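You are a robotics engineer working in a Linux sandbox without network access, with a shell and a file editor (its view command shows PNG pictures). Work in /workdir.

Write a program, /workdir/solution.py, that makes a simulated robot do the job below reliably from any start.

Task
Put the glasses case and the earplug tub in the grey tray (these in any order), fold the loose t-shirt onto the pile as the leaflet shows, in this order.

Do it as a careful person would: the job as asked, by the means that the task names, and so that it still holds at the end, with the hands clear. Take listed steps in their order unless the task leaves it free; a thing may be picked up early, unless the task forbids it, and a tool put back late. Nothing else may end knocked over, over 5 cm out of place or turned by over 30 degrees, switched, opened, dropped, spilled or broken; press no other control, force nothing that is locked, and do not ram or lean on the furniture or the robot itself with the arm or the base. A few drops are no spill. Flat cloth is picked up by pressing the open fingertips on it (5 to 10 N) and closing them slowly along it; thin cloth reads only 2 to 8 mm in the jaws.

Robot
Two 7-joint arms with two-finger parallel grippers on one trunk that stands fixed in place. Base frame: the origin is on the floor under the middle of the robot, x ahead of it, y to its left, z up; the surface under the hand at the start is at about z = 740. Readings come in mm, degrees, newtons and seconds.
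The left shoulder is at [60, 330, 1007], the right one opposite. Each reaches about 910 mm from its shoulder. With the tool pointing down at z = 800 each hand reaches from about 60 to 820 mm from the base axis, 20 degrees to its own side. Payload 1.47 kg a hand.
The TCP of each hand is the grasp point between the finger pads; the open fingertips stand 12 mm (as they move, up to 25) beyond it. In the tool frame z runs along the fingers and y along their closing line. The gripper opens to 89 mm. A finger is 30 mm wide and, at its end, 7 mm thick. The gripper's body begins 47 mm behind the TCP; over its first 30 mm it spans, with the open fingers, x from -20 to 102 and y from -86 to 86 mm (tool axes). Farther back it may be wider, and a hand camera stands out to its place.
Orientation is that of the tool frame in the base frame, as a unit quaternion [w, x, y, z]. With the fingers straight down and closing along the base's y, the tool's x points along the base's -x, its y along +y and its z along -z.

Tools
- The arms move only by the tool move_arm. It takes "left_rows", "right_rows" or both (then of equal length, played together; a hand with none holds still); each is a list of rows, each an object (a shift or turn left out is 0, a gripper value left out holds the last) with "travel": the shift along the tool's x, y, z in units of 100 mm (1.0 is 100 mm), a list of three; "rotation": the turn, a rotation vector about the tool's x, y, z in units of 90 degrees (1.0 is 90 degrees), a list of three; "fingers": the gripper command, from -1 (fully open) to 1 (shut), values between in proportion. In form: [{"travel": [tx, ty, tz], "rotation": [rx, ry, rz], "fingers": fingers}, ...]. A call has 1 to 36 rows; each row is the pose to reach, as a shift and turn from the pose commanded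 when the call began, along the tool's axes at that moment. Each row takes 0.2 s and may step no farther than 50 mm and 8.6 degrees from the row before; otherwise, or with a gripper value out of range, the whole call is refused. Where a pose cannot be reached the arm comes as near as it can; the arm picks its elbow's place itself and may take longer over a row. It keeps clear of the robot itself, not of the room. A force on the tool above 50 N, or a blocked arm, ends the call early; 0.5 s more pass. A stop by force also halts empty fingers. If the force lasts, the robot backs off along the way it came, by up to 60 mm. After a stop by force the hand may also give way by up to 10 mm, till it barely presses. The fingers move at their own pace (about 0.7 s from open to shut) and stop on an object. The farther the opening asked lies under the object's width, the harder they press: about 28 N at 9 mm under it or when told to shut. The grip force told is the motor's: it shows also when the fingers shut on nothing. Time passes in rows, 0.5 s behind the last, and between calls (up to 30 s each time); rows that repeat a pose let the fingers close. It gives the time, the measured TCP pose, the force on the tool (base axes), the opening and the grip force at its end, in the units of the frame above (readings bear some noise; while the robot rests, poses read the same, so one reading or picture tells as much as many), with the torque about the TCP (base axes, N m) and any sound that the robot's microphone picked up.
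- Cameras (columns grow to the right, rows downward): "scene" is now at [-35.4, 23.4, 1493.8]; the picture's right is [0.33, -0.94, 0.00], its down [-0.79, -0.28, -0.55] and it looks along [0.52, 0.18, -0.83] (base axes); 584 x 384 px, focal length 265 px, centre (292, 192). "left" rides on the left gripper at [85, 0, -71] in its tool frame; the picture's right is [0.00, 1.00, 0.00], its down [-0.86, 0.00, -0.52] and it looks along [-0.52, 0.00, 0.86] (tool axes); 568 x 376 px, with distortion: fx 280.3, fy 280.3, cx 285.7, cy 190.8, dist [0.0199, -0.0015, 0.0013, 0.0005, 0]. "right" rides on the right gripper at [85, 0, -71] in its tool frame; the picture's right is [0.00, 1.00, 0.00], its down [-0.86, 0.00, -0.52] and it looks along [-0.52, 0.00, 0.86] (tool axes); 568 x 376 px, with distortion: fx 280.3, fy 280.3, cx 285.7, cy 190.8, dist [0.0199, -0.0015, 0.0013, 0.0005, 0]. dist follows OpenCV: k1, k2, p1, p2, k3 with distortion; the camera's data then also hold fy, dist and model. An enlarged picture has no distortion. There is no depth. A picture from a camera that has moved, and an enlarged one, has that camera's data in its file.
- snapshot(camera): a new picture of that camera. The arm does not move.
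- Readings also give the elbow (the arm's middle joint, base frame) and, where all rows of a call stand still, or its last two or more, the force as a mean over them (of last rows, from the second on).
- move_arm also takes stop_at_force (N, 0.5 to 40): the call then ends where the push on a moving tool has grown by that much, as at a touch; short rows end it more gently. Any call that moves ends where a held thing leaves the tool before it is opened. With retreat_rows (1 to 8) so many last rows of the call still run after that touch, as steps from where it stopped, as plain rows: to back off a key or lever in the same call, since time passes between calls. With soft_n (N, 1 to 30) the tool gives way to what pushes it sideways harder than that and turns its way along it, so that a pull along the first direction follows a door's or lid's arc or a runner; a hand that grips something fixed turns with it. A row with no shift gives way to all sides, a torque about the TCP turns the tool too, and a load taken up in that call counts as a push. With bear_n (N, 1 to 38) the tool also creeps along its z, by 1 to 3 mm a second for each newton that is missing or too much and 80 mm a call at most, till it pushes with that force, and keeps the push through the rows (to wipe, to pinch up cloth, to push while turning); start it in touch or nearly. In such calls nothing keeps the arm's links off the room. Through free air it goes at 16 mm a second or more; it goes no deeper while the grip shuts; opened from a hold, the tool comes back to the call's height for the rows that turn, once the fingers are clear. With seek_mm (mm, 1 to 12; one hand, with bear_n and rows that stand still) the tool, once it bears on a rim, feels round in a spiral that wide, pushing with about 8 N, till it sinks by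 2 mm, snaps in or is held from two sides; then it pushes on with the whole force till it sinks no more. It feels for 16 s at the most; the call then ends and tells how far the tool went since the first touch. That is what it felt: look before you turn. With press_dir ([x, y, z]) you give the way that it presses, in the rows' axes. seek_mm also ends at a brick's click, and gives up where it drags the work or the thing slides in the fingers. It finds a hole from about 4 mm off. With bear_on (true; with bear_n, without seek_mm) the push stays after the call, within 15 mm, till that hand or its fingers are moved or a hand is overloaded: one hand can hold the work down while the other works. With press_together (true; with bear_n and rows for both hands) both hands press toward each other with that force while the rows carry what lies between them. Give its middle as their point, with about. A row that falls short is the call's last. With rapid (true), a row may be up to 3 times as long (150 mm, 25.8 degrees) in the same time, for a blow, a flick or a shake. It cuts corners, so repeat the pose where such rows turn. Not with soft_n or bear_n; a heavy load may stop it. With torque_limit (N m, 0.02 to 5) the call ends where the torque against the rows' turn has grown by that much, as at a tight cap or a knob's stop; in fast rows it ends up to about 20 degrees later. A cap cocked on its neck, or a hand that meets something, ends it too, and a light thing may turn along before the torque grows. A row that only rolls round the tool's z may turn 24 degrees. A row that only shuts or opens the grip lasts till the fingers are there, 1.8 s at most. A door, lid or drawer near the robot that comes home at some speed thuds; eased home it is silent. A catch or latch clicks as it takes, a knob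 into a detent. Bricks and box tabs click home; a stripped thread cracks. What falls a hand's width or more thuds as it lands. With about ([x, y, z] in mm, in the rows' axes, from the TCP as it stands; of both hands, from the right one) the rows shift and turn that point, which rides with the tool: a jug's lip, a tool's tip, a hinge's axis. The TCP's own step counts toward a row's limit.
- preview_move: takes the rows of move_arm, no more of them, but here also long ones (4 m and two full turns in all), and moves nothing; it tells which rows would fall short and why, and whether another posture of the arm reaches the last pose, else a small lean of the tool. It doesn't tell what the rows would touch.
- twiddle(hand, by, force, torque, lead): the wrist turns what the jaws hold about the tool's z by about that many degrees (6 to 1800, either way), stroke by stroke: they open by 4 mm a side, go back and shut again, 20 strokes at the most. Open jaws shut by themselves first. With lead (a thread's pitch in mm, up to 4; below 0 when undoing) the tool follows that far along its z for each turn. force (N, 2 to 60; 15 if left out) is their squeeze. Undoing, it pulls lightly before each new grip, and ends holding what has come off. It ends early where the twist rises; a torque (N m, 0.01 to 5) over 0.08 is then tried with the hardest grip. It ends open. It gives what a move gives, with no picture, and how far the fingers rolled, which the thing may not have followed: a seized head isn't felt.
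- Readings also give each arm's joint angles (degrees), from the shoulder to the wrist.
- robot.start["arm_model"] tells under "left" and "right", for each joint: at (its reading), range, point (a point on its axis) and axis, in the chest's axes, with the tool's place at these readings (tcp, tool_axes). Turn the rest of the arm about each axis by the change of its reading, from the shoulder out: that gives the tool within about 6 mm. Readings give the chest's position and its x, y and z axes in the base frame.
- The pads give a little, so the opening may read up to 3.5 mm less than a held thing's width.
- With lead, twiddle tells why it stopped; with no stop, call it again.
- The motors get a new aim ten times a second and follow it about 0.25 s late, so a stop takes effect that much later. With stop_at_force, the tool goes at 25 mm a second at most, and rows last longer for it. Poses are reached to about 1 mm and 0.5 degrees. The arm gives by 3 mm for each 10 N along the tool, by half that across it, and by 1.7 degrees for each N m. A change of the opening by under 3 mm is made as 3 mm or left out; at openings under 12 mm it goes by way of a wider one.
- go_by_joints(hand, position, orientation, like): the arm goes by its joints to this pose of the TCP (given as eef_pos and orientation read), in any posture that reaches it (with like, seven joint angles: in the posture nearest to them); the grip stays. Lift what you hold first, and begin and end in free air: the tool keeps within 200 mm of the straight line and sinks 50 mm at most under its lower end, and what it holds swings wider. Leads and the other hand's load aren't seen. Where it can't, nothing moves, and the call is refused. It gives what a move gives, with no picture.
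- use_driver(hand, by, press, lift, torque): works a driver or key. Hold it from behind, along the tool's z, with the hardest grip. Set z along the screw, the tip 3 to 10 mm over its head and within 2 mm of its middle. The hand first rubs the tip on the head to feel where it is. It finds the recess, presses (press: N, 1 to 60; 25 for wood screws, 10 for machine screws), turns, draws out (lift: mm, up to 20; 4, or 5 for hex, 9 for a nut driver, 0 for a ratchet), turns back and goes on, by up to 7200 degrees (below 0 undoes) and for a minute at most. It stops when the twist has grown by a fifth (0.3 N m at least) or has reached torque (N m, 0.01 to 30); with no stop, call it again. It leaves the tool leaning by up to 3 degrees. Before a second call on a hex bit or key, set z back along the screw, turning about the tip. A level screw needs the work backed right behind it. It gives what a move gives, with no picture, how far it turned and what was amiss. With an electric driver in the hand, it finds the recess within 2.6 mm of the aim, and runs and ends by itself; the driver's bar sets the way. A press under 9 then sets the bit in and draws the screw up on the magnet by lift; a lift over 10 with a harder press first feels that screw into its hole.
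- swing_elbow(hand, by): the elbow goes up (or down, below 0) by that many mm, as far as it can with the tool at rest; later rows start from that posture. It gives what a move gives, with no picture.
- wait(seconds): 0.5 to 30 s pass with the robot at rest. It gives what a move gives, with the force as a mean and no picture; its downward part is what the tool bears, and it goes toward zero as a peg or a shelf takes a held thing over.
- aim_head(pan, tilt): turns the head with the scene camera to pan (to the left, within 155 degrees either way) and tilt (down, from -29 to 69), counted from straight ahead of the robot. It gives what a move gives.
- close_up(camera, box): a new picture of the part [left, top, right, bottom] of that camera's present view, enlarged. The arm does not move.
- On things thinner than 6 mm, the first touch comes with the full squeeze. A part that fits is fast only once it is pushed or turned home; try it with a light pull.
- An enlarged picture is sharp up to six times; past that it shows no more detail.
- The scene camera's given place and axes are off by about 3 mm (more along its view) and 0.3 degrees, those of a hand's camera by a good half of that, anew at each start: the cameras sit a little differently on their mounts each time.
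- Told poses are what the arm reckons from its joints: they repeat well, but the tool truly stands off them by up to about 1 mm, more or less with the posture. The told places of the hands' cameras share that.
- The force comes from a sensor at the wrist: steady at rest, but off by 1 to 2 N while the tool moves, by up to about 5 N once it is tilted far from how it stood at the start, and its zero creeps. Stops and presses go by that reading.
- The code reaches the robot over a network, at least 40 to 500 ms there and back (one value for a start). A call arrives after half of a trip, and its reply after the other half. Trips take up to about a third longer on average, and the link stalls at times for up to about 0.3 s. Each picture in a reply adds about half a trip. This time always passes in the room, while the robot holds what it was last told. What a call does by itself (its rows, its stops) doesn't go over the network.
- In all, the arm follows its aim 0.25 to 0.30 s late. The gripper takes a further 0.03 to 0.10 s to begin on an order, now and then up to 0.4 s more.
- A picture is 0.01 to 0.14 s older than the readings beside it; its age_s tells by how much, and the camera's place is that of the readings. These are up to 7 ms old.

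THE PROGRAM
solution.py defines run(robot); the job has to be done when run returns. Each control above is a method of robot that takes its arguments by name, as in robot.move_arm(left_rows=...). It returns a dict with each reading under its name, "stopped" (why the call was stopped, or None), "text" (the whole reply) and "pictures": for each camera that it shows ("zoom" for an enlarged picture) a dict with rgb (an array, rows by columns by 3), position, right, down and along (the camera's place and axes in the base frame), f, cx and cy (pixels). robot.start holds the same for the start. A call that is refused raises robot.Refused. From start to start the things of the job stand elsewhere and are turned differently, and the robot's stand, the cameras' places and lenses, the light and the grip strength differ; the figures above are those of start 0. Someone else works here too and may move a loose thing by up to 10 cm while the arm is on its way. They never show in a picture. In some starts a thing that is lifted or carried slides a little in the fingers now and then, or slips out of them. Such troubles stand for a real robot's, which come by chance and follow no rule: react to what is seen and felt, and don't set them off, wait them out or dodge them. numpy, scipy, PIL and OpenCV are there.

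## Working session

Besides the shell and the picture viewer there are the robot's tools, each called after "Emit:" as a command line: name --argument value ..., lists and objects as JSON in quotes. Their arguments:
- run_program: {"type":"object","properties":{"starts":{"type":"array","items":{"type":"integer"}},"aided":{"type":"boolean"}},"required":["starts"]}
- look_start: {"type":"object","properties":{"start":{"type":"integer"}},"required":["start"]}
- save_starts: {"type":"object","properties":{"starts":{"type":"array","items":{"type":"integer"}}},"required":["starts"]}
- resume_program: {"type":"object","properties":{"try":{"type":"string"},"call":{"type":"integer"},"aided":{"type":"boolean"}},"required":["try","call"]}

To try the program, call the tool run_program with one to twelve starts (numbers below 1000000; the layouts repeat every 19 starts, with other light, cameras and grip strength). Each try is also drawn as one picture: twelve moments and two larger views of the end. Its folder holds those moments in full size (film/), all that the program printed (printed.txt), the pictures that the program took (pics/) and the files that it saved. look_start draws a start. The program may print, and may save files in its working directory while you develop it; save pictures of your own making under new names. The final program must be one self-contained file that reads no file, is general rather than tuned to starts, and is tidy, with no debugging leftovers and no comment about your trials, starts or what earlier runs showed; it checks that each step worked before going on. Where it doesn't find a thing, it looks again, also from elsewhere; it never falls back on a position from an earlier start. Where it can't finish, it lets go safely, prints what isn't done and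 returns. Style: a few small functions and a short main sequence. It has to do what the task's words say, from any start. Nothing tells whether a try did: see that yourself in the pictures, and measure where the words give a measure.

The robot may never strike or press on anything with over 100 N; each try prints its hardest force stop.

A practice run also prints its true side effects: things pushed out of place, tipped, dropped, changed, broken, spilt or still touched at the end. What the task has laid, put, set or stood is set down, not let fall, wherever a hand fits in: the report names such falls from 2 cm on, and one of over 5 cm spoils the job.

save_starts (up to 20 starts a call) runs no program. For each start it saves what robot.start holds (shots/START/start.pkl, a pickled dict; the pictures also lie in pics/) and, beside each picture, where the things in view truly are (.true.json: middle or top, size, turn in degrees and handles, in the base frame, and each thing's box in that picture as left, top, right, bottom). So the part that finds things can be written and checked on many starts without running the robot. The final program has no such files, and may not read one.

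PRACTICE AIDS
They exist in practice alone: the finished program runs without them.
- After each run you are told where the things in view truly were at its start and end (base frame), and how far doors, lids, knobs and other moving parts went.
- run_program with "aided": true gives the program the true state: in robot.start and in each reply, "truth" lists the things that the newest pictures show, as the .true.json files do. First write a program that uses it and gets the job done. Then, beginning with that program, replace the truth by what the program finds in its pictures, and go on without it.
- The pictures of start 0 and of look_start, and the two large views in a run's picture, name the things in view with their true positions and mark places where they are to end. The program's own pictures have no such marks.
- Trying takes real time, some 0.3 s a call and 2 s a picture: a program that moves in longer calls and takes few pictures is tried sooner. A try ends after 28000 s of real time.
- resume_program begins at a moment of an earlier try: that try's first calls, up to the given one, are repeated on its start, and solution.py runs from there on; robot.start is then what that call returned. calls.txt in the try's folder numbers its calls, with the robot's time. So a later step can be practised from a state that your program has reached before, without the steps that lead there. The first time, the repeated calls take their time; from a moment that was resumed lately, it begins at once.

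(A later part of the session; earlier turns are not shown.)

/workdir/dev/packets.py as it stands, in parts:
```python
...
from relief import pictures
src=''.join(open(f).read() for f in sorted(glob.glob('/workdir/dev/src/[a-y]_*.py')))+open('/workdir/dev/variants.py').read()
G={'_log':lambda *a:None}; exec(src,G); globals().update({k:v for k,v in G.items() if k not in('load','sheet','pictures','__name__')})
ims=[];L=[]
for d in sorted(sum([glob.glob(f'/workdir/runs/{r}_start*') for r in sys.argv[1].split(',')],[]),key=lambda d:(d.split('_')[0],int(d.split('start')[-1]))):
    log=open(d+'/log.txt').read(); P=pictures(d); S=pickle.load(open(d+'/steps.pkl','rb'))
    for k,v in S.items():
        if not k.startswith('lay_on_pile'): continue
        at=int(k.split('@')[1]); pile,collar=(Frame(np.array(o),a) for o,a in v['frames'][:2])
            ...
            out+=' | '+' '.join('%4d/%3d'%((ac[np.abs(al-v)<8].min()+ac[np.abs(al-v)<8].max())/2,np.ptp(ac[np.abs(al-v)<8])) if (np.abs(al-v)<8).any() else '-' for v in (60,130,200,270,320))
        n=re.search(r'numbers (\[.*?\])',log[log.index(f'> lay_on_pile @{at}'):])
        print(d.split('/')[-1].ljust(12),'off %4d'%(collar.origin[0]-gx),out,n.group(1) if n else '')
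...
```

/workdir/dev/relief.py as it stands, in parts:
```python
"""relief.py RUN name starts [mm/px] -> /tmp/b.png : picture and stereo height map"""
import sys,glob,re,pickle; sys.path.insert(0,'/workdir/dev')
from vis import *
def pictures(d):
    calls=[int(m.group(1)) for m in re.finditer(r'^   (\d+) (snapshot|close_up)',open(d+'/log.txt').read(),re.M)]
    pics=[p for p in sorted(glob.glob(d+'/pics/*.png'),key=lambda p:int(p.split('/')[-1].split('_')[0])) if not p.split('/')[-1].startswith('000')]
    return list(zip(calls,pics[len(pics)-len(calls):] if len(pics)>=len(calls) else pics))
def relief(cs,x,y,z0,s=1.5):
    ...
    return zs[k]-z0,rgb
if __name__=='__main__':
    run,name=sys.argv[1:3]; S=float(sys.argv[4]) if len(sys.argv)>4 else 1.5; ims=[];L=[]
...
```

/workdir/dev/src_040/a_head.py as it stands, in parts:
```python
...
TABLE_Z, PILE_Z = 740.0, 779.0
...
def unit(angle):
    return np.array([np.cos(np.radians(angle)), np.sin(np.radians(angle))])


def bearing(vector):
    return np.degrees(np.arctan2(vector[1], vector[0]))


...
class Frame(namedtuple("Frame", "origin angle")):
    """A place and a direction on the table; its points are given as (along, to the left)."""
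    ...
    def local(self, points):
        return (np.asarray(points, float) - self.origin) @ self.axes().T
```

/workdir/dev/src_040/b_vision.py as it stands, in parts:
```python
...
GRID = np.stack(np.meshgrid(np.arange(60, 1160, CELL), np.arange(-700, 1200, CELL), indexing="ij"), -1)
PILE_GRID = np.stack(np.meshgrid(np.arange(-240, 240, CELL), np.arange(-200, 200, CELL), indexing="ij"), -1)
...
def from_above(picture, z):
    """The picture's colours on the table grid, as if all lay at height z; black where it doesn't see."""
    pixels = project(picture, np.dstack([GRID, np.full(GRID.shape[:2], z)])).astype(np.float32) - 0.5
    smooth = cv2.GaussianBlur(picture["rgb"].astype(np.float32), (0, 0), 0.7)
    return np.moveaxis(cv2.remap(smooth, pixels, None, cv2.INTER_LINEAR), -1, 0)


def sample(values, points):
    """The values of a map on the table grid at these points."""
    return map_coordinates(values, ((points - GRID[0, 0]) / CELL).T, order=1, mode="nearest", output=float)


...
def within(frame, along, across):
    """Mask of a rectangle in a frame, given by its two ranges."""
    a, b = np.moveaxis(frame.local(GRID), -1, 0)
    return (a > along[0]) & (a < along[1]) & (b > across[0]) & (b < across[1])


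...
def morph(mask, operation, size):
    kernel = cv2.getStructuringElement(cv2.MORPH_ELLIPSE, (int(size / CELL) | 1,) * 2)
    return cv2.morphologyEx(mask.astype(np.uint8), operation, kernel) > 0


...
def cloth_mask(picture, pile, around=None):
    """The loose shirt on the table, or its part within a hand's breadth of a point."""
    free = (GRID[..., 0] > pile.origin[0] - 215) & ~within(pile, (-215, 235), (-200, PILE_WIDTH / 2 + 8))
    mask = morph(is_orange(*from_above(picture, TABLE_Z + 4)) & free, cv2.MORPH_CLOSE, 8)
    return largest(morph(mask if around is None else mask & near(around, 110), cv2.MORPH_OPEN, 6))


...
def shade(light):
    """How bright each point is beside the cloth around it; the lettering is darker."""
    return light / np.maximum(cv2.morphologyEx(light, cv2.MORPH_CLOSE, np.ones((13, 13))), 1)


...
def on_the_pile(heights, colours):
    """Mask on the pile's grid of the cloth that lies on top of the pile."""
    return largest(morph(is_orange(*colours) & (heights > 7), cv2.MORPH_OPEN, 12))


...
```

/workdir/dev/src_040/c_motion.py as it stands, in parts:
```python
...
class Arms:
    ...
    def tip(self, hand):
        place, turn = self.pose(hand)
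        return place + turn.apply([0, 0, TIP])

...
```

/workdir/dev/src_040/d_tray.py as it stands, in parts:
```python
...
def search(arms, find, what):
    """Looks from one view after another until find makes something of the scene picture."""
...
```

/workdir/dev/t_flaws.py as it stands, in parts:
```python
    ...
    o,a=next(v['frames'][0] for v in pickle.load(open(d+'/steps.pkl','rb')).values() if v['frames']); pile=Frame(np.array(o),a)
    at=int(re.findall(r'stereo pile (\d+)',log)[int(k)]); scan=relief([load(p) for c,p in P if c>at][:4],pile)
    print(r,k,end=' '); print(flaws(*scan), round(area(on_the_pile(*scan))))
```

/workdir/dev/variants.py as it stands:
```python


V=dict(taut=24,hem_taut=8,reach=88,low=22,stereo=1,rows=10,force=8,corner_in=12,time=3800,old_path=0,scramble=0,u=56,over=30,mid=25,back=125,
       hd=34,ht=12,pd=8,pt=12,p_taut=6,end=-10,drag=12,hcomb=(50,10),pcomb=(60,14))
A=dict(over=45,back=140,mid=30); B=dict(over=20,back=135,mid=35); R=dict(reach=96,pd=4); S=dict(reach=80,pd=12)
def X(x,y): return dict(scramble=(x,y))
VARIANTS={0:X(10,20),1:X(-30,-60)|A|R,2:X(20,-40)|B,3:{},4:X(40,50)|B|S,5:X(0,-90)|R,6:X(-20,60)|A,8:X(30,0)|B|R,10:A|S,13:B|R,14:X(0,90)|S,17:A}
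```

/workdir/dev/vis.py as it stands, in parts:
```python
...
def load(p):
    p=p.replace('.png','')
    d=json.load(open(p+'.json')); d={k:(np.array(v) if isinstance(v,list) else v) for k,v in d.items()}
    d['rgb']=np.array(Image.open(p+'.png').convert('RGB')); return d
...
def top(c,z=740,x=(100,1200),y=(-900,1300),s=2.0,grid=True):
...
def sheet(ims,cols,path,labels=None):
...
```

View /tmp/a.png

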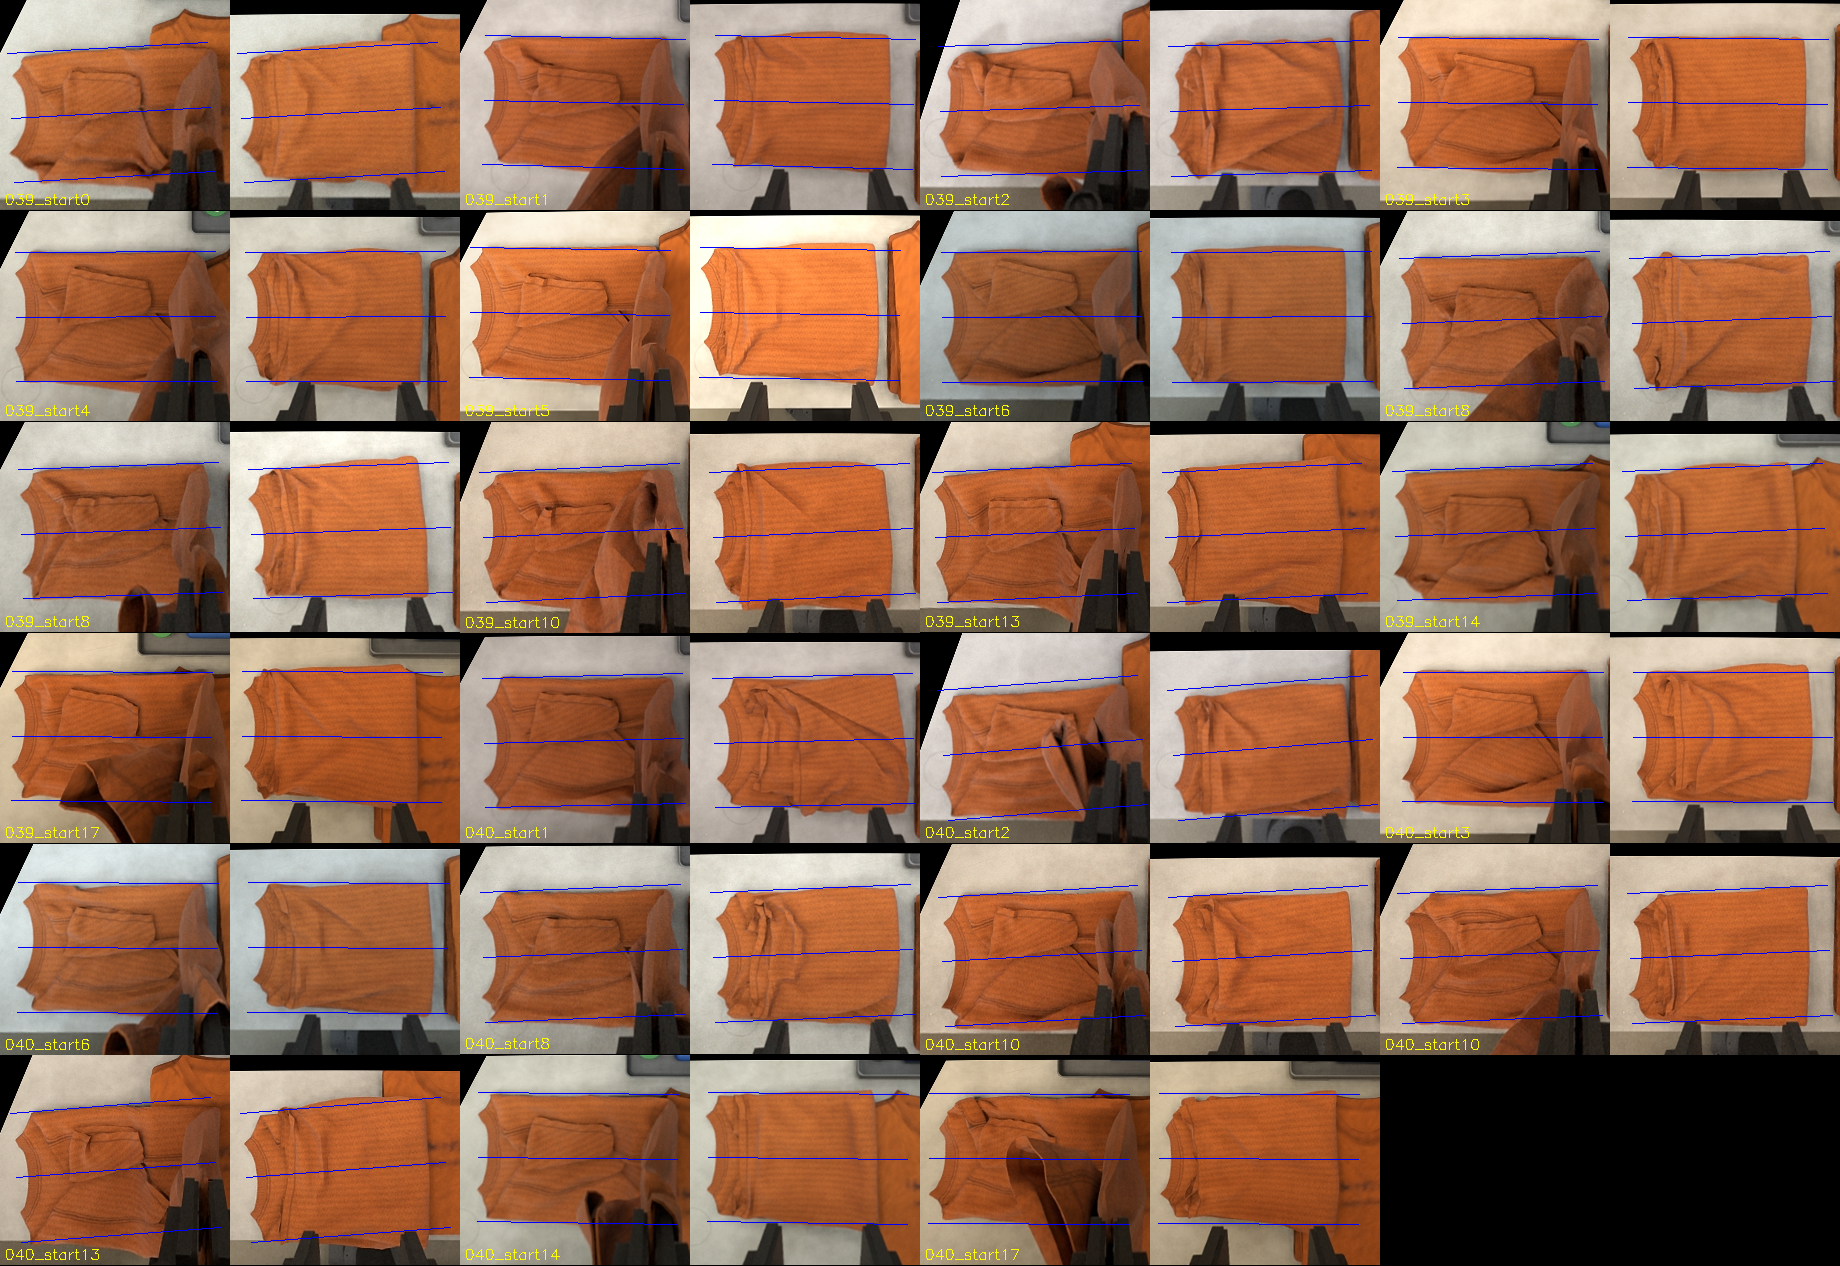

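```bash
cd /workdir; cat > dev/skew.py <<'EOF'
"""skew.py RUNS : predictors of the skew on the pile"""
import sys,re,glob,pickle; sys.path.insert(0,'/workdir/dev')
import numpy as np, cv2
from vis import load, sheet, top
from relief import pictures
src=''.join(open(f).read() for f in sorted(glob.glob('/workdir/dev/src/[a-y]_*.py')))+open('/workdir/dev/variants.py').read()
G={'_log':lambda *a:None}; exec(src,G); globals().update({k:v for k,v in G.items() if k not in('load','sheet','pictures','__name__')})
R=[]
def slope(a,b): return np.degrees(np.arctan(np.polyfit(a,b,1)[0]))
for d in sorted(sum([glob.glob(f'/workdir/runs/{r}_start*') for r in sys.argv[1].split(',')],[]),key=lambda d:(d.split('_')[0],int(d.split('start')[-1]))):
    log=open(d+'/log.txt').read(); P=pictures(d); S=pickle.load(open(d+'/steps.pkl','rb'))
    for k,v in S.items():
        if not k.startswith('lay_on_pile'): continue
        at=int(k.split('@')[1]); pile,collar=(Frame(np.array(o),a) for o,a in v['frames'][:2])
        i=log.index(f'> lay_on_pile @{at}'); before,after=log[:i],log[i:]
        m=re.search(r'stereo pile (\d+)',after)
        if not m or 'Setback' in after[:m.start()]: continue
        sa=float(re.findall(r'= measure_strip \(F\(.*?\],(\S+?)\)',before)[-1])
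        e=re.findall(r"ends \{'left': array\(\[(.*?)\]\), 'right': array\(\[(.*?)\]",before)[-1]; l,r=(np.array(eval(x)) for x in e)
        hemskew=bearing(l-r)-(sa+90)
        mid=load([p for c,p in P if c<=at and 'left' in p][-1]); gx=max(441,pile.origin[0]-32)
        F=Frame(collar.origin,-90); mk=cloth_mask(mid,pile); al,ac=F.local(GRID[mk]).T
        vs=np.arange(70,211,20); far=[ac[np.abs(al-v)<4].max() for v in vs]; vn=np.arange(70,141,10); nr=[ac[np.abs(al-v)<4].min() for v in vn]
        tips=[np.array([al[s][al[s]<al[s].min()+1.5].mean(),ac[s][al[s]<al[s].min()+1.5].mean()]) for s in (ac>25,ac<-25)]
        tipang=bearing(tips[0]-tips[1])-90
        h,rgb=relief([load(p) for c,p in P if c>int(m.group(1))][:4],pile); tp=on_the_pile(h,rgb); x,y=PILE_GRID[tp].T
        xs=np.arange(-140,101,20); 
        try: le=[y[np.abs(x-v)<4].max() for v in xs]; ri=[y[np.abs(x-v)<4].min() for v in xs]
        except ValueError: continue
        ink=(shade(rgb[0])<0.8)&morph(tp,cv2.MORPH_ERODE,40)&(PILE_GRID[...,0]<50); p=PILE_GRID[ink]
        if len(p)<100: continue
        c=np.median(p,0); p=p[(np.abs(p-c)<(45,80)).all(1)]
        tilt=max(np.arange(-15,15,.5),key=lambda a:(np.histogram(p@unit(a),np.arange(-100,100,2))[0]**2).sum())
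        row=[collar.origin[0]-gx,collar.angle+90,hemskew,slope(vs,far),slope(vn,nr),tipang,(tips[0][1]+tips[1][1])/2,tilt,slope(xs,le),slope(xs,ri),(le[0]+ri[0])/2,(le[-1]+ri[-1])/2,le[0]-ri[0],le[-1]-ri[-1],c[1]]
        R.append(row); print(d.split('/')[-1].ljust(12),'off %4.0f frame %4.1f hemskew %5.1f | far %5.1f near %5.1f tips %5.1f tipmid %4.0f | print %5.1f left %5.1f right %5.1f  Umid %4.0f Cmid %4.0f Uw %3.0f Cw %3.0f ink %4.0f'%tuple(row),flush=True)
np.save('/tmp/skew.npy',R)
EOF
python3 dev/skew.py 038,039,040
```

```text
038_start0   off  -38 frame  4.7 hemskew  -4.5 | far   5.7 near   2.0 tips   2.3 tipmid    8 | print   4.5 left   0.3 right   1.6  Umid  -13 Cmid   -7 Uw 266 Cw 266 ink  -12
038_start1   off  -26 frame  3.4 hemskew  -2.3 | far   3.8 near   0.0 tips   1.5 tipmid   18 | print  -2.0 left   3.3 right   2.4  Umid   -4 Cmid    2 Uw 264 Cw 268 ink   16
038_start2   off  -40 frame  5.0 hemskew  -3.4 | far   5.2 near  -2.6 tips   3.9 tipmid   14 | print   3.0 left  -0.1 right   4.8  Umid  -13 Cmid   -3 Uw 266 Cw 246 ink   -6
038_start3   off    1 frame -0.1 hemskew   0.2 | far   1.5 near  -5.0 tips  -0.8 tipmid   16 | print  -1.5 left   0.6 right   4.1  Umid   -5 Cmid    1 Uw 270 Cw 266 ink   16
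038_start4   off   -2 frame  0.2 hemskew  -0.5 | far   0.3 near  -3.8 tips   1.5 tipmid    4 | print   0.0 left  -1.8 right   1.0  Umid    1 Cmid    2 Uw 258 Cw 256 ink    0
038_start6   off  -13 frame  1.7 hemskew  -0.1 | far   2.7 near  -1.0 tips   1.5 tipmid   14 | print  -1.5 left   0.1 right  -0.5  Umid    7 Cmid   -1 Uw 254 Cw 262 ink    6
038_start13  off  -32 frame  4.0 hemskew  -2.8 | far   3.8 near  -1.6 tips  -0.9 tipmid  -10 | print   4.5 left   2.6 right   3.3  Umid  -14 Cmid   -5 Uw 260 Cw 262 ink  -58
038_start17  off   10 frame -1.2 hemskew   4.3 | far   1.5 near  -4.8 tips  -4.4 tipmid   25 | print  -2.0 left  -1.9 right   1.3  Umid   -2 Cmid   -2 Uw 268 Cw 256 ink   20
039_start0   off  -26 frame  3.1 hemskew  -1.9 | far   4.6 near  -1.5 tips  -1.5 tipmid    8 | print   0.0 left   0.1 right   2.0  Umid   -2 Cmid    0 Uw 264 Cw 252 ink    4
039_start1   off   10 frame -1.3 hemskew   0.4 | far  -0.8 near -67.2 tips   0.8 tipmid   22 | print   0.0 left   2.0 right   3.2  Umid   -4 Cmid    5 Uw 268 Cw 262 ink   20
039_start2   off  -12 frame  1.6 hemskew  -1.3 | far   6.6 near  -4.1 tips  -7.4 tipmid   14 | print   3.5 left  -0.4 right   7.2  Umid   -7 Cmid    3 Uw 258 Cw 250 ink    6
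039_start3   off    5 frame -0.6 hemskew  -0.6 | far  -0.5 near  -2.6 tips   2.3 tipmid   17 | print   0.0 left   1.6 right   2.0  Umid   -6 Cmid    1 Uw 264 Cw 262 ink   22
039_start4   off   -2 frame  0.2 hemskew  -0.9 | far   0.1 near  -6.7 tips   0.0 tipmid   12 | print   0.0 left  -1.2 right   5.2  Umid   -6 Cmid   -6 Uw 268 Cw 264 ink    4
039_start5   off    7 frame -0.8 hemskew  -0.5 | far  -0.0 near  -4.8 tips   1.5 tipmid   16 | print  -2.0 left   0.9 right   4.6  Umid   -9 Cmid    0 Uw 274 Cw 264 ink   13
039_start6   off   -2 frame  0.3 hemskew  -0.6 | far   0.5 near  -1.0 tips   1.5 tipmid    8 | print   0.5 left   1.5 right  -0.8  Umid    1 Cmid    1 Uw 254 Cw 266 ink    8
039_start8   off  -15 frame  1.9 hemskew  -1.9 | far  -0.8 near -55.7 tips   0.0 tipmid   20 | print   3.0 left   1.8 right   3.3  Umid   -6 Cmid    2 Uw 260 Cw 260 ink    5
039_start8   off  -14 frame  1.8 hemskew  -2.0 | far   1.0 near   0.1 tips   1.5 tipmid    2 | print  -1.5 left   0.0 right   1.7  Umid    1 Cmid    3 Uw 262 Cw 262 ink    0
039_start10  off  -21 frame  2.7 hemskew  -2.2 | far  -0.0 near  -7.6 tips   0.8 tipmid   20 | print   2.0 left   1.8 right   6.6  Umid  -26 Cmid  -10 Uw 288 Cw 276 ink    8
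039_start13  off  -21 frame  2.6 hemskew  -3.9 | far   5.7 near  -3.1 tips   0.8 tipmid   20 | print   3.0 left   1.1 right   7.9  Umid  -16 Cmid    1 Uw 292 Cw 262 ink    4
039_start14  off  -18 frame  2.2 hemskew  -4.0 | far   3.2 near  -2.0 tips  -0.7 tipmid    4 | print  -2.0 left  -1.0 right   0.8  Umid    0 Cmid   -4 Uw 264 Cw 256 ink   14
039_start17  off    4 frame -0.5 hemskew  -2.3 | far  -0.0 near -25.8 tips  -1.5 tipmid   16 | print  -2.0 left  -0.5 right   2.0  Umid   -2 Cmid    3 Uw 268 Cw 254 ink   10
040_start1   off  -10 frame  1.3 hemskew  -4.3 | far  -1.5 near   0.4 tips  -2.3 tipmid    1 | print   4.0 left   1.0 right   4.7  Umid  -11 Cmid   -1 Uw 266 Cw 250 ink   -2
040_start2   off  -35 frame  4.5 hemskew  -5.1 | far   2.9 near  -4.8 tips   0.0 tipmid   14 | print   6.0 left   0.7 right  10.1  Umid  -25 Cmid   -2 Uw 278 Cw 244 ink  -16
040_start3   off    2 frame -0.3 hemskew  -4.6 | far  -0.8 near  -3.0 tips   0.0 tipmid   -2 | print  -1.5 left  -3.2 right   0.1  Umid    3 Cmid    0 Uw 266 Cw 256 ink   -4
040_start6   off    4 frame -0.5 hemskew  -0.3 | far  -1.4 near  -1.6 tips  -4.2 tipmid    8 | print   0.0 left  -1.9 right   1.7  Umid    1 Cmid    0 Uw 266 Cw 256 ink   17
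040_start8   off  -17 frame  2.2 hemskew  -2.3 | far  -0.5 near  -1.6 tips   0.0 tipmid    0 | print   7.0 left   1.0 right   8.6  Umid  -22 Cmid   -1 Uw 284 Cw 254 ink   -8
040_start10  off  -26 frame  3.3 hemskew  -4.5 | far   0.3 near  -1.9 tips  -1.4 tipmid   -5 | print   6.0 left   2.1 right   3.4  Umid  -14 Cmid   -3 Uw 268 Cw 262 ink  -20
040_start13  off  -36 frame  4.4 hemskew  -2.4 | far   4.6 near  -3.1 tips   3.9 tipmid    3 | print   2.0 left   5.3 right  11.5  Umid  -32 Cmid    1 Uw 304 Cw 270 ink  -14
040_start14  off    6 frame -0.7 hemskew  -1.4 | far  -0.5 near  -3.7 tips  -0.8 tipmid   10 | print   0.0 left  -1.5 right   1.4  Umid    1 Cmid    1 Uw 262 Cw 258 ink    2
040_start17  off    3 frame -0.4 hemskew   4.4 | far   1.0 near  -6.9 tips  -8.7 tipmid   -6 | print  -4.5 left  -2.2 right   4.1  Umid    0 Cmid    7 Uw 276 Cw 254 ink    8
```

```bash
cd /workdir; cat dev/hires.py; python3 dev/scans.py 040 10 '[3,4,5,6]' 4; cp /tmp/a.png /tmp/a1.png; grep -n "stereo pile\|top_z" runs/040_start10/log.txt | tail -14 | cut -c1-220
```

```text
"""hires.py run_start:scan,... -> /tmp/a.png"""
import sys,re,time,glob,pickle; sys.path.insert(0,'/workdir/dev')
import numpy as np, cv2
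from vis import load, sheet, top
from relief import pictures
ims=[];L=[]
for a in sys.argv[1].split(','):
    r,k,z=a.split(':'); d=f'/workdir/runs/{r}'; log=open(d+'/log.txt').read(); P=pictures(d)
    o,an=next(v['frames'][0] for v in pickle.load(open(d+'/steps.pkl','rb')).values() if v['frames'])
    at=int(re.findall(r'stereo pile (\d+)',log)[int(k)]); cs=[load(p) for c,p in P if c>at][:4]; S=0.8
    ta=top(cs[0],z=779+min(float(z),8),x=(o[0]-220,o[0]+220),y=(o[1]-180,o[1]+180),s=S,grid=False); tb=top(cs[3],z=779+min(float(z),13),x=(o[0]-220,o[0]+220),y=(o[1]-180,o[1]+180),s=S,grid=False)
    im=np.ascontiguousarray(np.vstack([ta[:200],tb[200:]])); im=np.clip(im*(200/np.percentile(im[...,0],60)),0,255).astype(np.uint8)
    for x in (-190,-180,-170,-160,160,170,180,190):
        y=int((220-x)/S)
        for c in (60,215,370): cv2.line(im,(c,y),(c+(30 if abs(x)==180 else 12),y),(0,0,255),1)
    ims.append(im); L.append(a)
sheet(ims,4,'/tmp/a.png',L)
478:      truth {'top_z': 770.0, 'own_corners': [[718.0, 67.0, 742.0], [455.0, 60.0, 745.0], [554.0, 550.0, 749.0], [804.0, 579.0, 742.0]], 'neck': [462.0, 697.0, 742.0]}
501:      truth {'top_z': 774.0, 'own_corners': [[444.0, 42.0, 756.0], [699.0, 53.0, 742.0], [796.0, 570.0, 745.0], [537.0, 548.0, 752.0]], 'neck': [446.0, 702.0, 742.0]}
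503:      truth {'top_z': 774.0, 'own_corners': [[444.0, 42.0, 756.0], [699.0, 53.0, 742.0], [796.0, 570.0, 745.0], [537.0, 548.0, 752.0]], 'neck': [446.0, 702.0, 742.0]}
526:      truth {'top_z': 773.0, 'own_corners': [[446.0, 40.0, 756.0], [528.0, 43.0, 750.0], [504.0, 599.0, 760.0], [534.0, 541.0, 748.0]], 'neck': [447.0, 696.0, 742.0]}
528:      truth {'top_z': 773.0, 'own_corners': [[446.0, 40.0, 756.0], [528.0, 43.0, 750.0], [504.0, 599.0, 760.0], [534.0, 541.0, 748.0]], 'neck': [447.0, 696.0, 742.0]}
560:      truth {'top_z': 790.0, 'own_corners': [[391.0, 236.0, 755.0], [519.0, 239.0, 748.0], [499.0, 183.0, 750.0], [529.0, 123.0, 747.0]], 'neck': [446.0, 280.0, 742.0]}
581:  stereo pile 434 501.9136079825275 -264.1771916319526
591:      truth {'top_z': 821.0, 'own_corners': [[642.0, -327.0, 789.0], [637.0, -203.0, 795.0], [565.0, -219.0, 789.0], [495.0, -206.0, 812.0]], 'neck': [648.0, -265.0, 790.0]}
613:  stereo pile 462 501.9136079825275 -264.1771916319526
623:      truth {'top_z': 819.0, 'own_corners': [[641.0, -327.0, 789.0], [635.0, -202.0, 796.0], [565.0, -219.0, 789.0], [494.0, -207.0, 811.0]], 'neck': [648.0, -266.0, 788.0]}
634:  stereo pile 479 501.9136079825275 -264.1771916319526
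644:      truth {'top_z': 818.0, 'own_corners': [[641.0, -327.0, 789.0], [635.0, -201.0, 796.0], [565.0, -219.0, 789.0], [492.0, -208.0, 809.0]], 'neck': [648.0, -266.0, 786.0]}
650:      truth {'top_z': 818.0, 'own_corners': [[641.0, -327.0, 789.0], [635.0, -201.0, 796.0], [565.0, -219.0, 789.0], [492.0, -208.0, 809.0]], 'neck': [648.0, -266.0, 786.0]}
651:      truth {'top_z': 818.0, 'own_corners': [[641.0, -327.0, 789.0], [635.0, -201.0, 796.0], [565.0, -219.0, 789.0], [492.0, -208.0, 809.0]], 'neck': [648.0, -266.0, 786.0]}
```

View /tmp/a1.png

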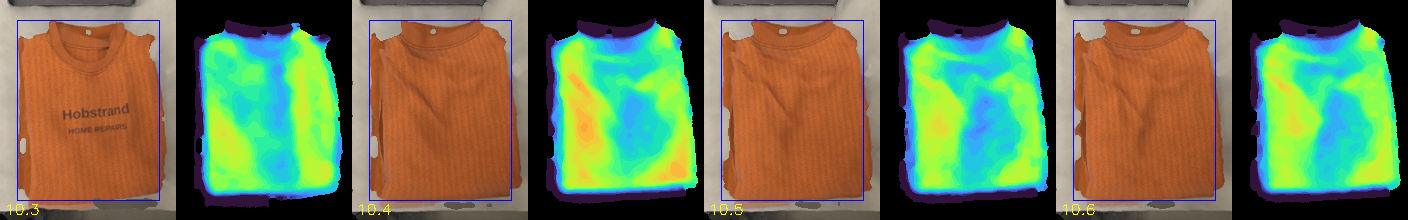

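```bash
cd /workdir; cat > dev/faces.py <<'EOF'
"""faces.py RUNS : chest crops at each found shirt"""
import sys,re,glob,pickle; sys.path.insert(0,'/workdir/dev')
import numpy as np, cv2
from vis import load, sheet, top
from relief import pictures
src=''.join(open(f).read() for f in sorted(glob.glob('/workdir/dev/src/[a-y]_*.py')))+open('/workdir/dev/variants.py').read()
G={'_log':lambda *a:None}; exec(src,G); globals().update({k:v for k,v in G.items() if k not in('load','sheet','pictures','__name__')})
ims=[];L=[];D=[]
for d in sorted(sum([glob.glob(f'/workdir/runs/{r}_start*') for r in sys.argv[1].split(',')],[]),key=lambda d:(d.split('_')[0],int(d.split('start')[-1]))):
    log=open(d+'/log.txt').read(); P=pictures(d)
    for m in re.finditer(r'= find_shirt F\(\[ *(\S+) +(\S+)\],(\S+)\)',log):
        at=int(re.findall(r'^   (\d+) close_up',log[:m.start()],re.M)[-1]); pic=load(dict(P)[at])
        shirt=Frame(np.array([float(m.group(1)),float(m.group(2))]),float(m.group(3)))
        rgb=from_above(pic,TABLE_Z+4); sh=shade(rgb[0])
        g=np.stack(np.meshgrid(np.arange(-20,250,2.),np.arange(110,-110,-2.),indexing='ij'),-1); pts=shirt.at(g).reshape(-1,2)
        crop=np.stack([sample(c,pts).reshape(g.shape[:2]) for c in rgb],-1); s=sample(sh,pts).reshape(g.shape[:2])
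        ch=sh[within(shirt,(135,225),(-70,70))]
        first='is_face_up' in log[m.end():m.end()+30]
        ims.append(crop.clip(0,255).astype(np.uint8)); L.append('%d%s %.0f %.0f'%(len(D),'*'*first,100*np.percentile(ch,6),100*np.percentile(ch,1.5))); D.append((d,at,first,s,crop))
pickle.dump(D,open('/tmp/faces.pkl','wb'))
sheet(ims,16,'/tmp/a.png',L)
EOF
python3 dev/faces.py 037,038,039,040
```

```text
(no output)
```

View /tmp/a.png

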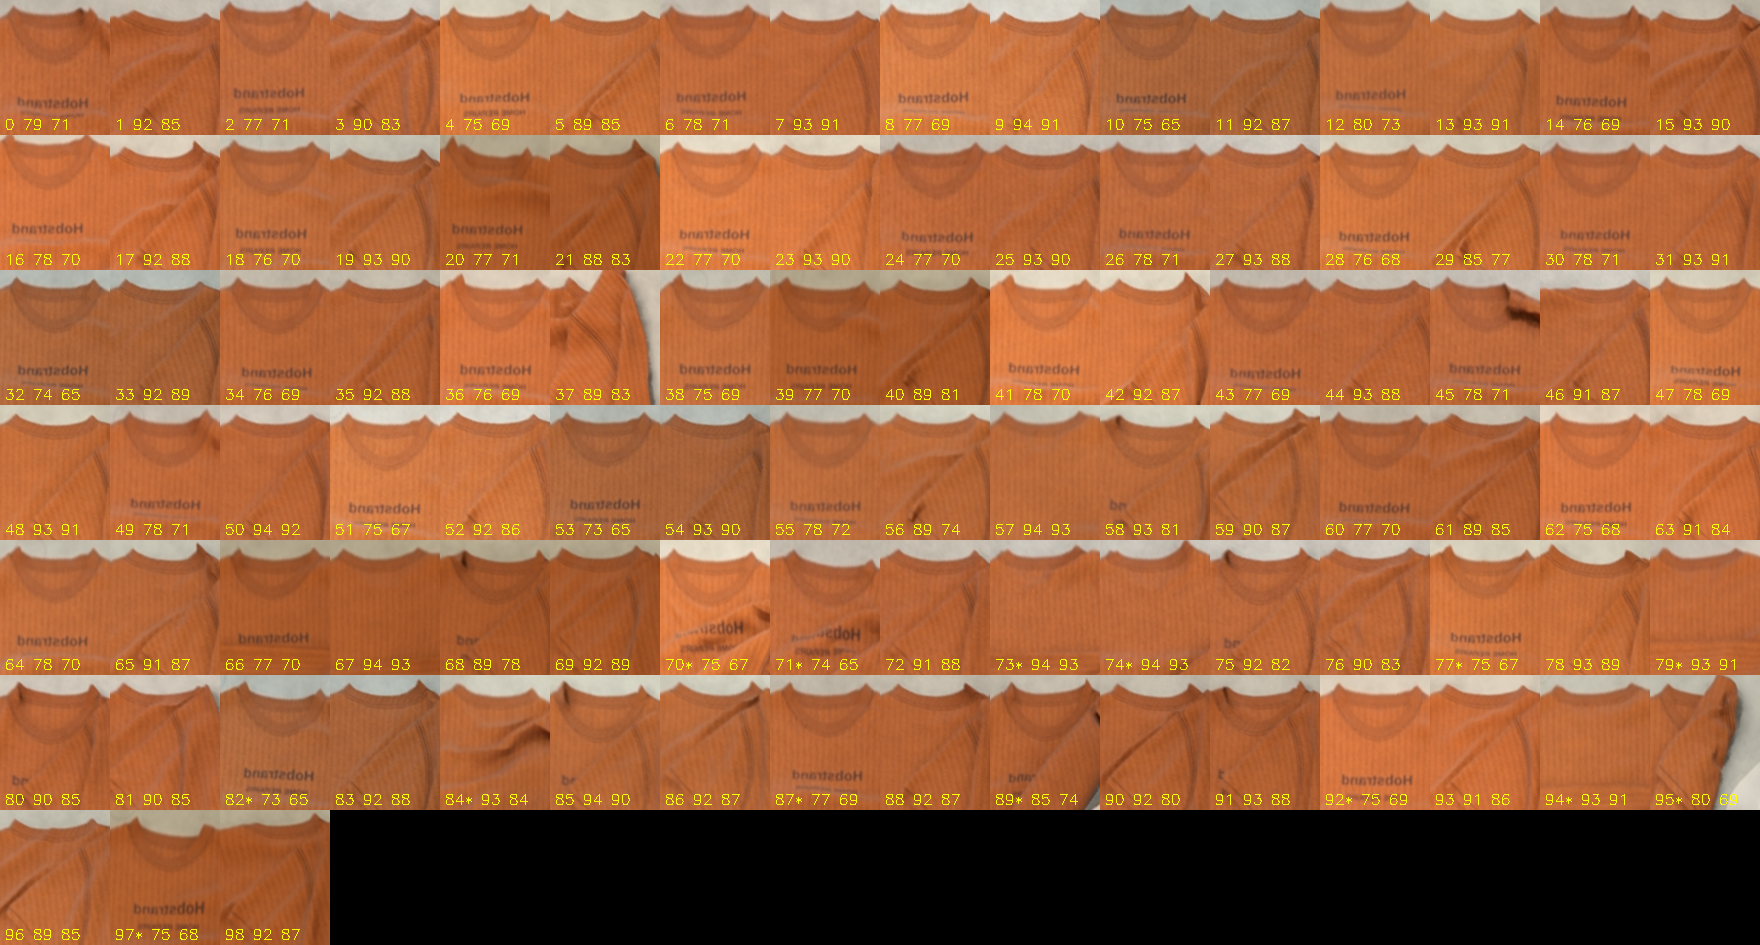

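```bash
cd /workdir; cat > dev/t_face.py <<'EOF'
import pickle,numpy as np,cv2,sys
sys.path.insert(0,'/workdir/dev')
from scipy.ndimage import map_coordinates
from vis import sheet
D=pickle.load(open('/tmp/faces.pkl','rb'))
up=set(list(range(0,37,2))+[38,39,41,43,45,47,49,51,53,55,58,60,62,64,66,68,70,71,75,77,80,82,85,87,89,91,92,95,97])
m=np.mean([np.log(D[k][4].sum(2)) for k in up],0); m=np.clip((m-np.median(m))*900+160,0,255).astype(np.uint8)
sheet([cv2.cvtColor(cv2.resize(m,None,fx=4,fy=4),8)],1,'/tmp/a.png')
print(np.round(m[15:65,55]))
def score(crop,a,c,gap,w,ch):
    light=np.log(crop[...,ch].sum(2)); u=np.linspace(-w,w,21); best=-1
    def at(v,u): return map_coordinates(light,[(v+20)/2,(110-u)/2],order=1,mode='nearest')
    for dv in range(-16,17,4):
        for du in range(-12,13,6):
            v=a+dv-u*u/c
            b=at(v,u+du); best=max(best,np.median(np.minimum(at(v-gap,u+du),at(v+gap,u+du))-b))
    return best
for a,c,gap,w,ch in [(78,130,18,40,[0,1,2]),(78,130,20,45,[0]),(78,110,20,45,[0,1,2]),(78,130,18,45,[2]),(78,130,18,45,[1]),(78,150,16,35,[0,1,2])]:
    S=np.array([score(d[4],a,c,gap,w,ch) for d in D]); U=np.array([k in up for k in range(len(D))])
    o=np.argsort(S); print(a,c,gap,w,ch,'up low',[(int(k),round(S[k],3)) for k in o if U[k]][:5],'med',np.median(S[U]).round(3),'\n     down high',[(int(k),round(S[k],3)) for k in o[::-1] if not U[k]][:5])
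EOF
python3 dev/t_face.py | sed 's/np.float64//g'
```

```text
[255 255 255 255 255 245 185 146 125 114 107 103  98  94  94  98 108 120
 134 148 160 167 170 173 174 173 172 171 170 165 155 147 141 136 130 122
 117 114 112 113 112 111 111 110 111 114 123 134 145 158]
78 130 18 40 [0, 1, 2] up low [(80, (-0.004)), (20, (0.004)), (85, (0.012)), (71, (0.026)), (45, (0.028))] med 0.043 
     down high [(98, (0.067)), (76, (0.058)), (56, (0.057)), (21, (0.048)), (3, (0.047))]
78 130 20 45 [0] up low [(95, (0.014)), (20, (0.019)), (80, (0.021)), (45, (0.042)), (71, (0.042))] med 0.06 
     down high [(98, (0.04)), (86, (0.038)), (61, (0.029)), (56, (0.027)), (76, (0.025))]
78 110 20 45 [0, 1, 2] up low [(20, (-0.006)), (80, (0.017)), (45, (0.031)), (85, (0.035)), (95, (0.035))] med 0.053 
     down high [(86, (0.071)), (98, (0.066)), (61, (0.066)), (59, (0.065)), (3, (0.064))]
78 130 18 45 [2] up low [(20, (-0.055)), (80, (-0.016)), (10, (-0.002)), (92, (0.001)), (51, (0.005))] med 0.021 
     down high [(98, (0.155)), (56, (0.151)), (61, (0.14)), (17, (0.136)), (93, (0.136))]
78 130 18 45 [1] up low [(20, (0.003)), (80, (0.009)), (85, (0.015)), (91, (0.024)), (71, (0.03))] med 0.044 
     down high [(98, (0.067)), (56, (0.051)), (93, (0.05)), (61, (0.044)), (21, (0.043))]
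78 150 16 35 [0, 1, 2] up low [(80, (-0.005)), (85, (0.009)), (20, (0.01)), (89, (0.014)), (51, (0.015))] med 0.028 
     down high [(98, (0.06)), (56, (0.053)), (93, (0.045)), (61, (0.042)), (76, (0.036))]
```

```bash
cd /workdir; cat >> dev/t_face.py <<'EOF'
print()
import itertools
res=[]
U=np.array([k in up for k in range(len(D))])
for a,c,gap,w in itertools.product((84,90),(80,100,130),(20,24),(40,55)):
    S=np.array([score(d[4],a,c,gap,w,[0]) for d in D]); o=np.argsort(S)
    print(a,c,gap,w,'up low',[(int(k),int(1000*S[k])) for k in o if U[k]][:4],'med',np.median(S[U]).round(3),'down high',[(int(k),int(1000*S[k])) for k in o[::-1] if not U[k]][:4])
EOF
python3 dev/t_face.py | tail -24
```

```text
84 80 20 40 up low [(95, 3), (20, 20), (45, 37), (8, 49)] med 0.063 down high [(59, 96), (86, 93), (76, 45), (98, 40)]
84 80 20 55 up low [(20, -4), (95, -1), (97, 34), (45, 37)] med 0.054 down high [(59, 95), (86, 83), (76, 32), (98, 27)]
84 80 24 40 up low [(20, -9), (95, 3), (45, 47), (97, 54)] med 0.072 down high [(59, 115), (76, 67), (86, 63), (98, 45)]
84 80 24 55 up low [(20, -24), (95, 5), (77, 40), (97, 42)] med 0.065 down high [(59, 108), (86, 67), (76, 51), (98, 37)]
84 100 20 40 up low [(95, -4), (20, 19), (45, 38), (8, 50)] med 0.063 down high [(86, 85), (59, 73), (56, 44), (98, 43)]
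84 100 20 55 up low [(95, -5), (20, 8), (97, 36), (45, 42)] med 0.056 down high [(86, 78), (59, 73), (98, 32), (84, 28)]
84 100 24 40 up low [(20, -7), (95, 2), (45, 48), (97, 58)] med 0.072 down high [(59, 95), (86, 61), (98, 48), (76, 46)]
84 100 24 55 up low [(20, -17), (95, -12), (97, 44), (8, 53)] med 0.066 down high [(59, 101), (86, 60), (76, 42), (3, 36)]
84 130 20 40 up low [(95, -5), (20, 20), (45, 35), (91, 49)] med 0.064 down high [(98, 40), (86, 38), (61, 32), (56, 31)]
84 130 20 55 up low [(95, -7), (20, 18), (97, 38), (77, 40)] med 0.056 down high [(86, 37), (98, 34), (61, 29), (56, 24)]
84 130 24 40 up low [(20, -5), (95, -3), (45, 45), (97, 56)] med 0.073 down high [(98, 49), (59, 43), (3, 35), (86, 34)]
84 130 24 55 up low [(95, -10), (20, -9), (97, 49), (45, 49)] med 0.067 down high [(98, 37), (3, 31), (86, 29), (61, 29)]
90 80 20 40 up low [(95, 5), (20, 16), (45, 42), (8, 48)] med 0.062 down high [(86, 84), (59, 49), (56, 45), (98, 36)]
90 80 20 55 up low [(95, 4), (20, 5), (77, 32), (97, 38)] med 0.054 down high [(86, 78), (59, 57), (76, 31), (98, 30)]
90 80 24 40 up low [(95, -11), (20, 18), (45, 45), (8, 57)] med 0.073 down high [(59, 73), (86, 69), (76, 54), (98, 44)]
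90 80 24 55 up low [(95, -13), (20, -11), (77, 40), (97, 43)] med 0.065 down high [(59, 87), (86, 59), (76, 56), (37, 34)]
90 100 20 40 up low [(95, 0), (20, 20), (45, 37), (8, 48)] med 0.064 down high [(86, 83), (98, 40), (56, 39), (37, 36)]
90 100 20 55 up low [(95, -1), (20, 4), (97, 36), (77, 43)] med 0.055 down high [(86, 81), (76, 33), (98, 33), (1, 25)]
90 100 24 40 up low [(95, -6), (20, 25), (45, 48), (97, 59)] med 0.073 down high [(86, 51), (98, 49), (76, 47), (3, 39)]
90 100 24 55 up low [(95, -13), (20, -11), (97, 48), (45, 51)] med 0.067 down high [(76, 47), (86, 47), (98, 32), (37, 32)]
90 130 20 40 up low [(95, -1), (20, 23), (45, 39), (8, 50)] med 0.064 down high [(98, 40), (1, 36), (56, 33), (37, 28)]
90 130 20 55 up low [(95, -2), (20, 13), (97, 35), (45, 42)] med 0.058 down high [(37, 30), (98, 29), (61, 28), (1, 28)]
90 130 24 40 up low [(95, -1), (20, 26), (45, 48), (97, 57)] med 0.073 down high [(98, 46), (76, 40), (86, 37), (61, 37)]
90 130 24 55 up low [(95, -12), (20, 4), (97, 39), (45, 51)] med 0.066 down high [(98, 37), (1, 31), (61, 31), (86, 31)]
```

```bash
cd /workdir; cat > dev/trails.py <<'EOF'
"""trails.py RUN starts -> /tmp/a.png : state before, hand's close look, trailing picture"""
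import sys,re,glob,pickle; sys.path.insert(0,'/workdir/dev')
import numpy as np, cv2
from vis import load, sheet, top
from relief import pictures
ims=[];L=[]
for s in sys.argv[2].split(','):
    d=f'/workdir/runs/{sys.argv[1]}_start{s}'; log=open(d+'/log.txt').read(); P=pictures(d); S=pickle.load(open(d+'/steps.pkl','rb'))
    for k,v in S.items():
        if not k.startswith('trail'): continue
        at=int(k.split('@')[1]); (px,py),_=v['frames'][0]; tip,an=v['frames'][1]
        nxt=min([int(q.split('@')[1]) for q in S if int(q.split('@')[1])>at]+[9999])
        X=(px-240,px+420);Y=(py+100,py+1000);s_=4.5
        a=top(load([p for c,p in P if c<=at and 'zoom' in p][-1]),z=744,x=X,y=Y,s=s_,grid=False)
        cv2.circle(a,(int((Y[1]-tip[1])/s_),int((X[1]-tip[0])/s_)),5,(0,0,255),1)
        T=[p for c,p in P if at<c<=nxt and 'scene' in p]
        if not T: continue
        b=top(load(T[-1]),z=744,x=X,y=Y,s=s_,grid=False)
        ims.append(np.vstack([a,b])); L.append(f'{s}:{at}')
sheet(ims,9,'/tmp/a.png',L)
EOF
python3 dev/trails.py 040 5,0,1,8,2,4,14; grep -A0 "truth\|> trail\|> stretch" runs/040_start5/log.txt | uniq | cut -c1-200 | tail -32
```

```text
--
> trail @232 F([ 449. -208.],0.5) F([726. 585.],-142.8)
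--
      truth {'top_z': 1084.0, 'own_corners': [[531.0, 353.0, 753.0], [510.0, 222.0, 745.0], [434.0, 173.0, 749.0], [515.0, 665.0, 1067.0]], 'neck': [573.0, 504.0, 772.0]}
--
> stretch_out @241 F([ 449. -208.],0.5) [416. 174.] 705.39
--
      truth {'top_z': 767.0, 'own_corners': [[823.0, 656.0, 742.0], [821.0, 181.0, 743.0], [344.0, 51.0, 756.0], [338.0, 747.0, 749.0]], 'neck': [453.0, 402.0, 746.0]}
--
      truth {'top_z': 767.0, 'own_corners': [[823.0, 656.0, 742.0], [821.0, 181.0, 743.0], [344.0, 51.0, 756.0], [338.0, 747.0, 749.0]], 'neck': [453.0, 402.0, 746.0]}
--
> trail @259 F([ 449. -208.],0.5) F([824. 659.],-139.4)
--
      truth {'top_z': 1076.0, 'own_corners': [[539.0, 668.0, 1061.0], [535.0, 546.0, 742.0], [497.0, 63.0, 743.0], [473.0, 483.0, 741.0]], 'neck': [586.0, 214.0, 746.0]}
--
> stretch_out @269 F([ 449. -208.],0.5) [501.  70.] 788.98
--
      truth {'top_z': 781.0, 'own_corners': [[326.0, 748.0, 778.0], [628.0, 487.0, 748.0], [330.0, 22.0, 769.0], [728.0, 552.0, 741.0]], 'neck': [598.0, 200.0, 742.0]}
--
      truth {'top_z': 781.0, 'own_corners': [[326.0, 748.0, 778.0], [628.0, 487.0, 748.0], [330.0, 22.0, 769.0], [728.0, 552.0, 741.0]], 'neck': [598.0, 200.0, 742.0]}
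--
> trail @289 F([ 449. -208.],0.5) F([741. 584.],-139.2)
--
      truth {'top_z': 1082.0, 'own_corners': [[538.0, 349.0, 775.0], [491.0, 218.0, 743.0], [412.0, 176.0, 745.0], [517.0, 664.0, 1065.0]], 'neck': [549.0, 501.0, 771.0]}
--
> stretch_out @299 F([ 449. -208.],0.5) [407. 184.] 697.72
--
      truth {'top_z': 771.0, 'own_corners': [[823.0, 634.0, 742.0], [801.0, 175.0, 742.0], [322.0, 52.0, 764.0], [341.0, 746.0, 751.0]], 'neck': [436.0, 391.0, 746.0]}
--
      truth {'top_z': 771.0, 'own_corners': [[823.0, 634.0, 742.0], [801.0, 175.0, 742.0], [322.0, 52.0, 764.0], [341.0, 746.0, 751.0]], 'neck': [436.0, 391.0, 746.0]}
--
      truth {'top_z': 771.0, 'own_corners': [[823.0, 634.0, 742.0], [801.0, 175.0, 742.0], [322.0, 52.0, 764.0], [341.0, 746.0, 751.0]], 'neck': [436.0, 391.0, 746.0]}
```

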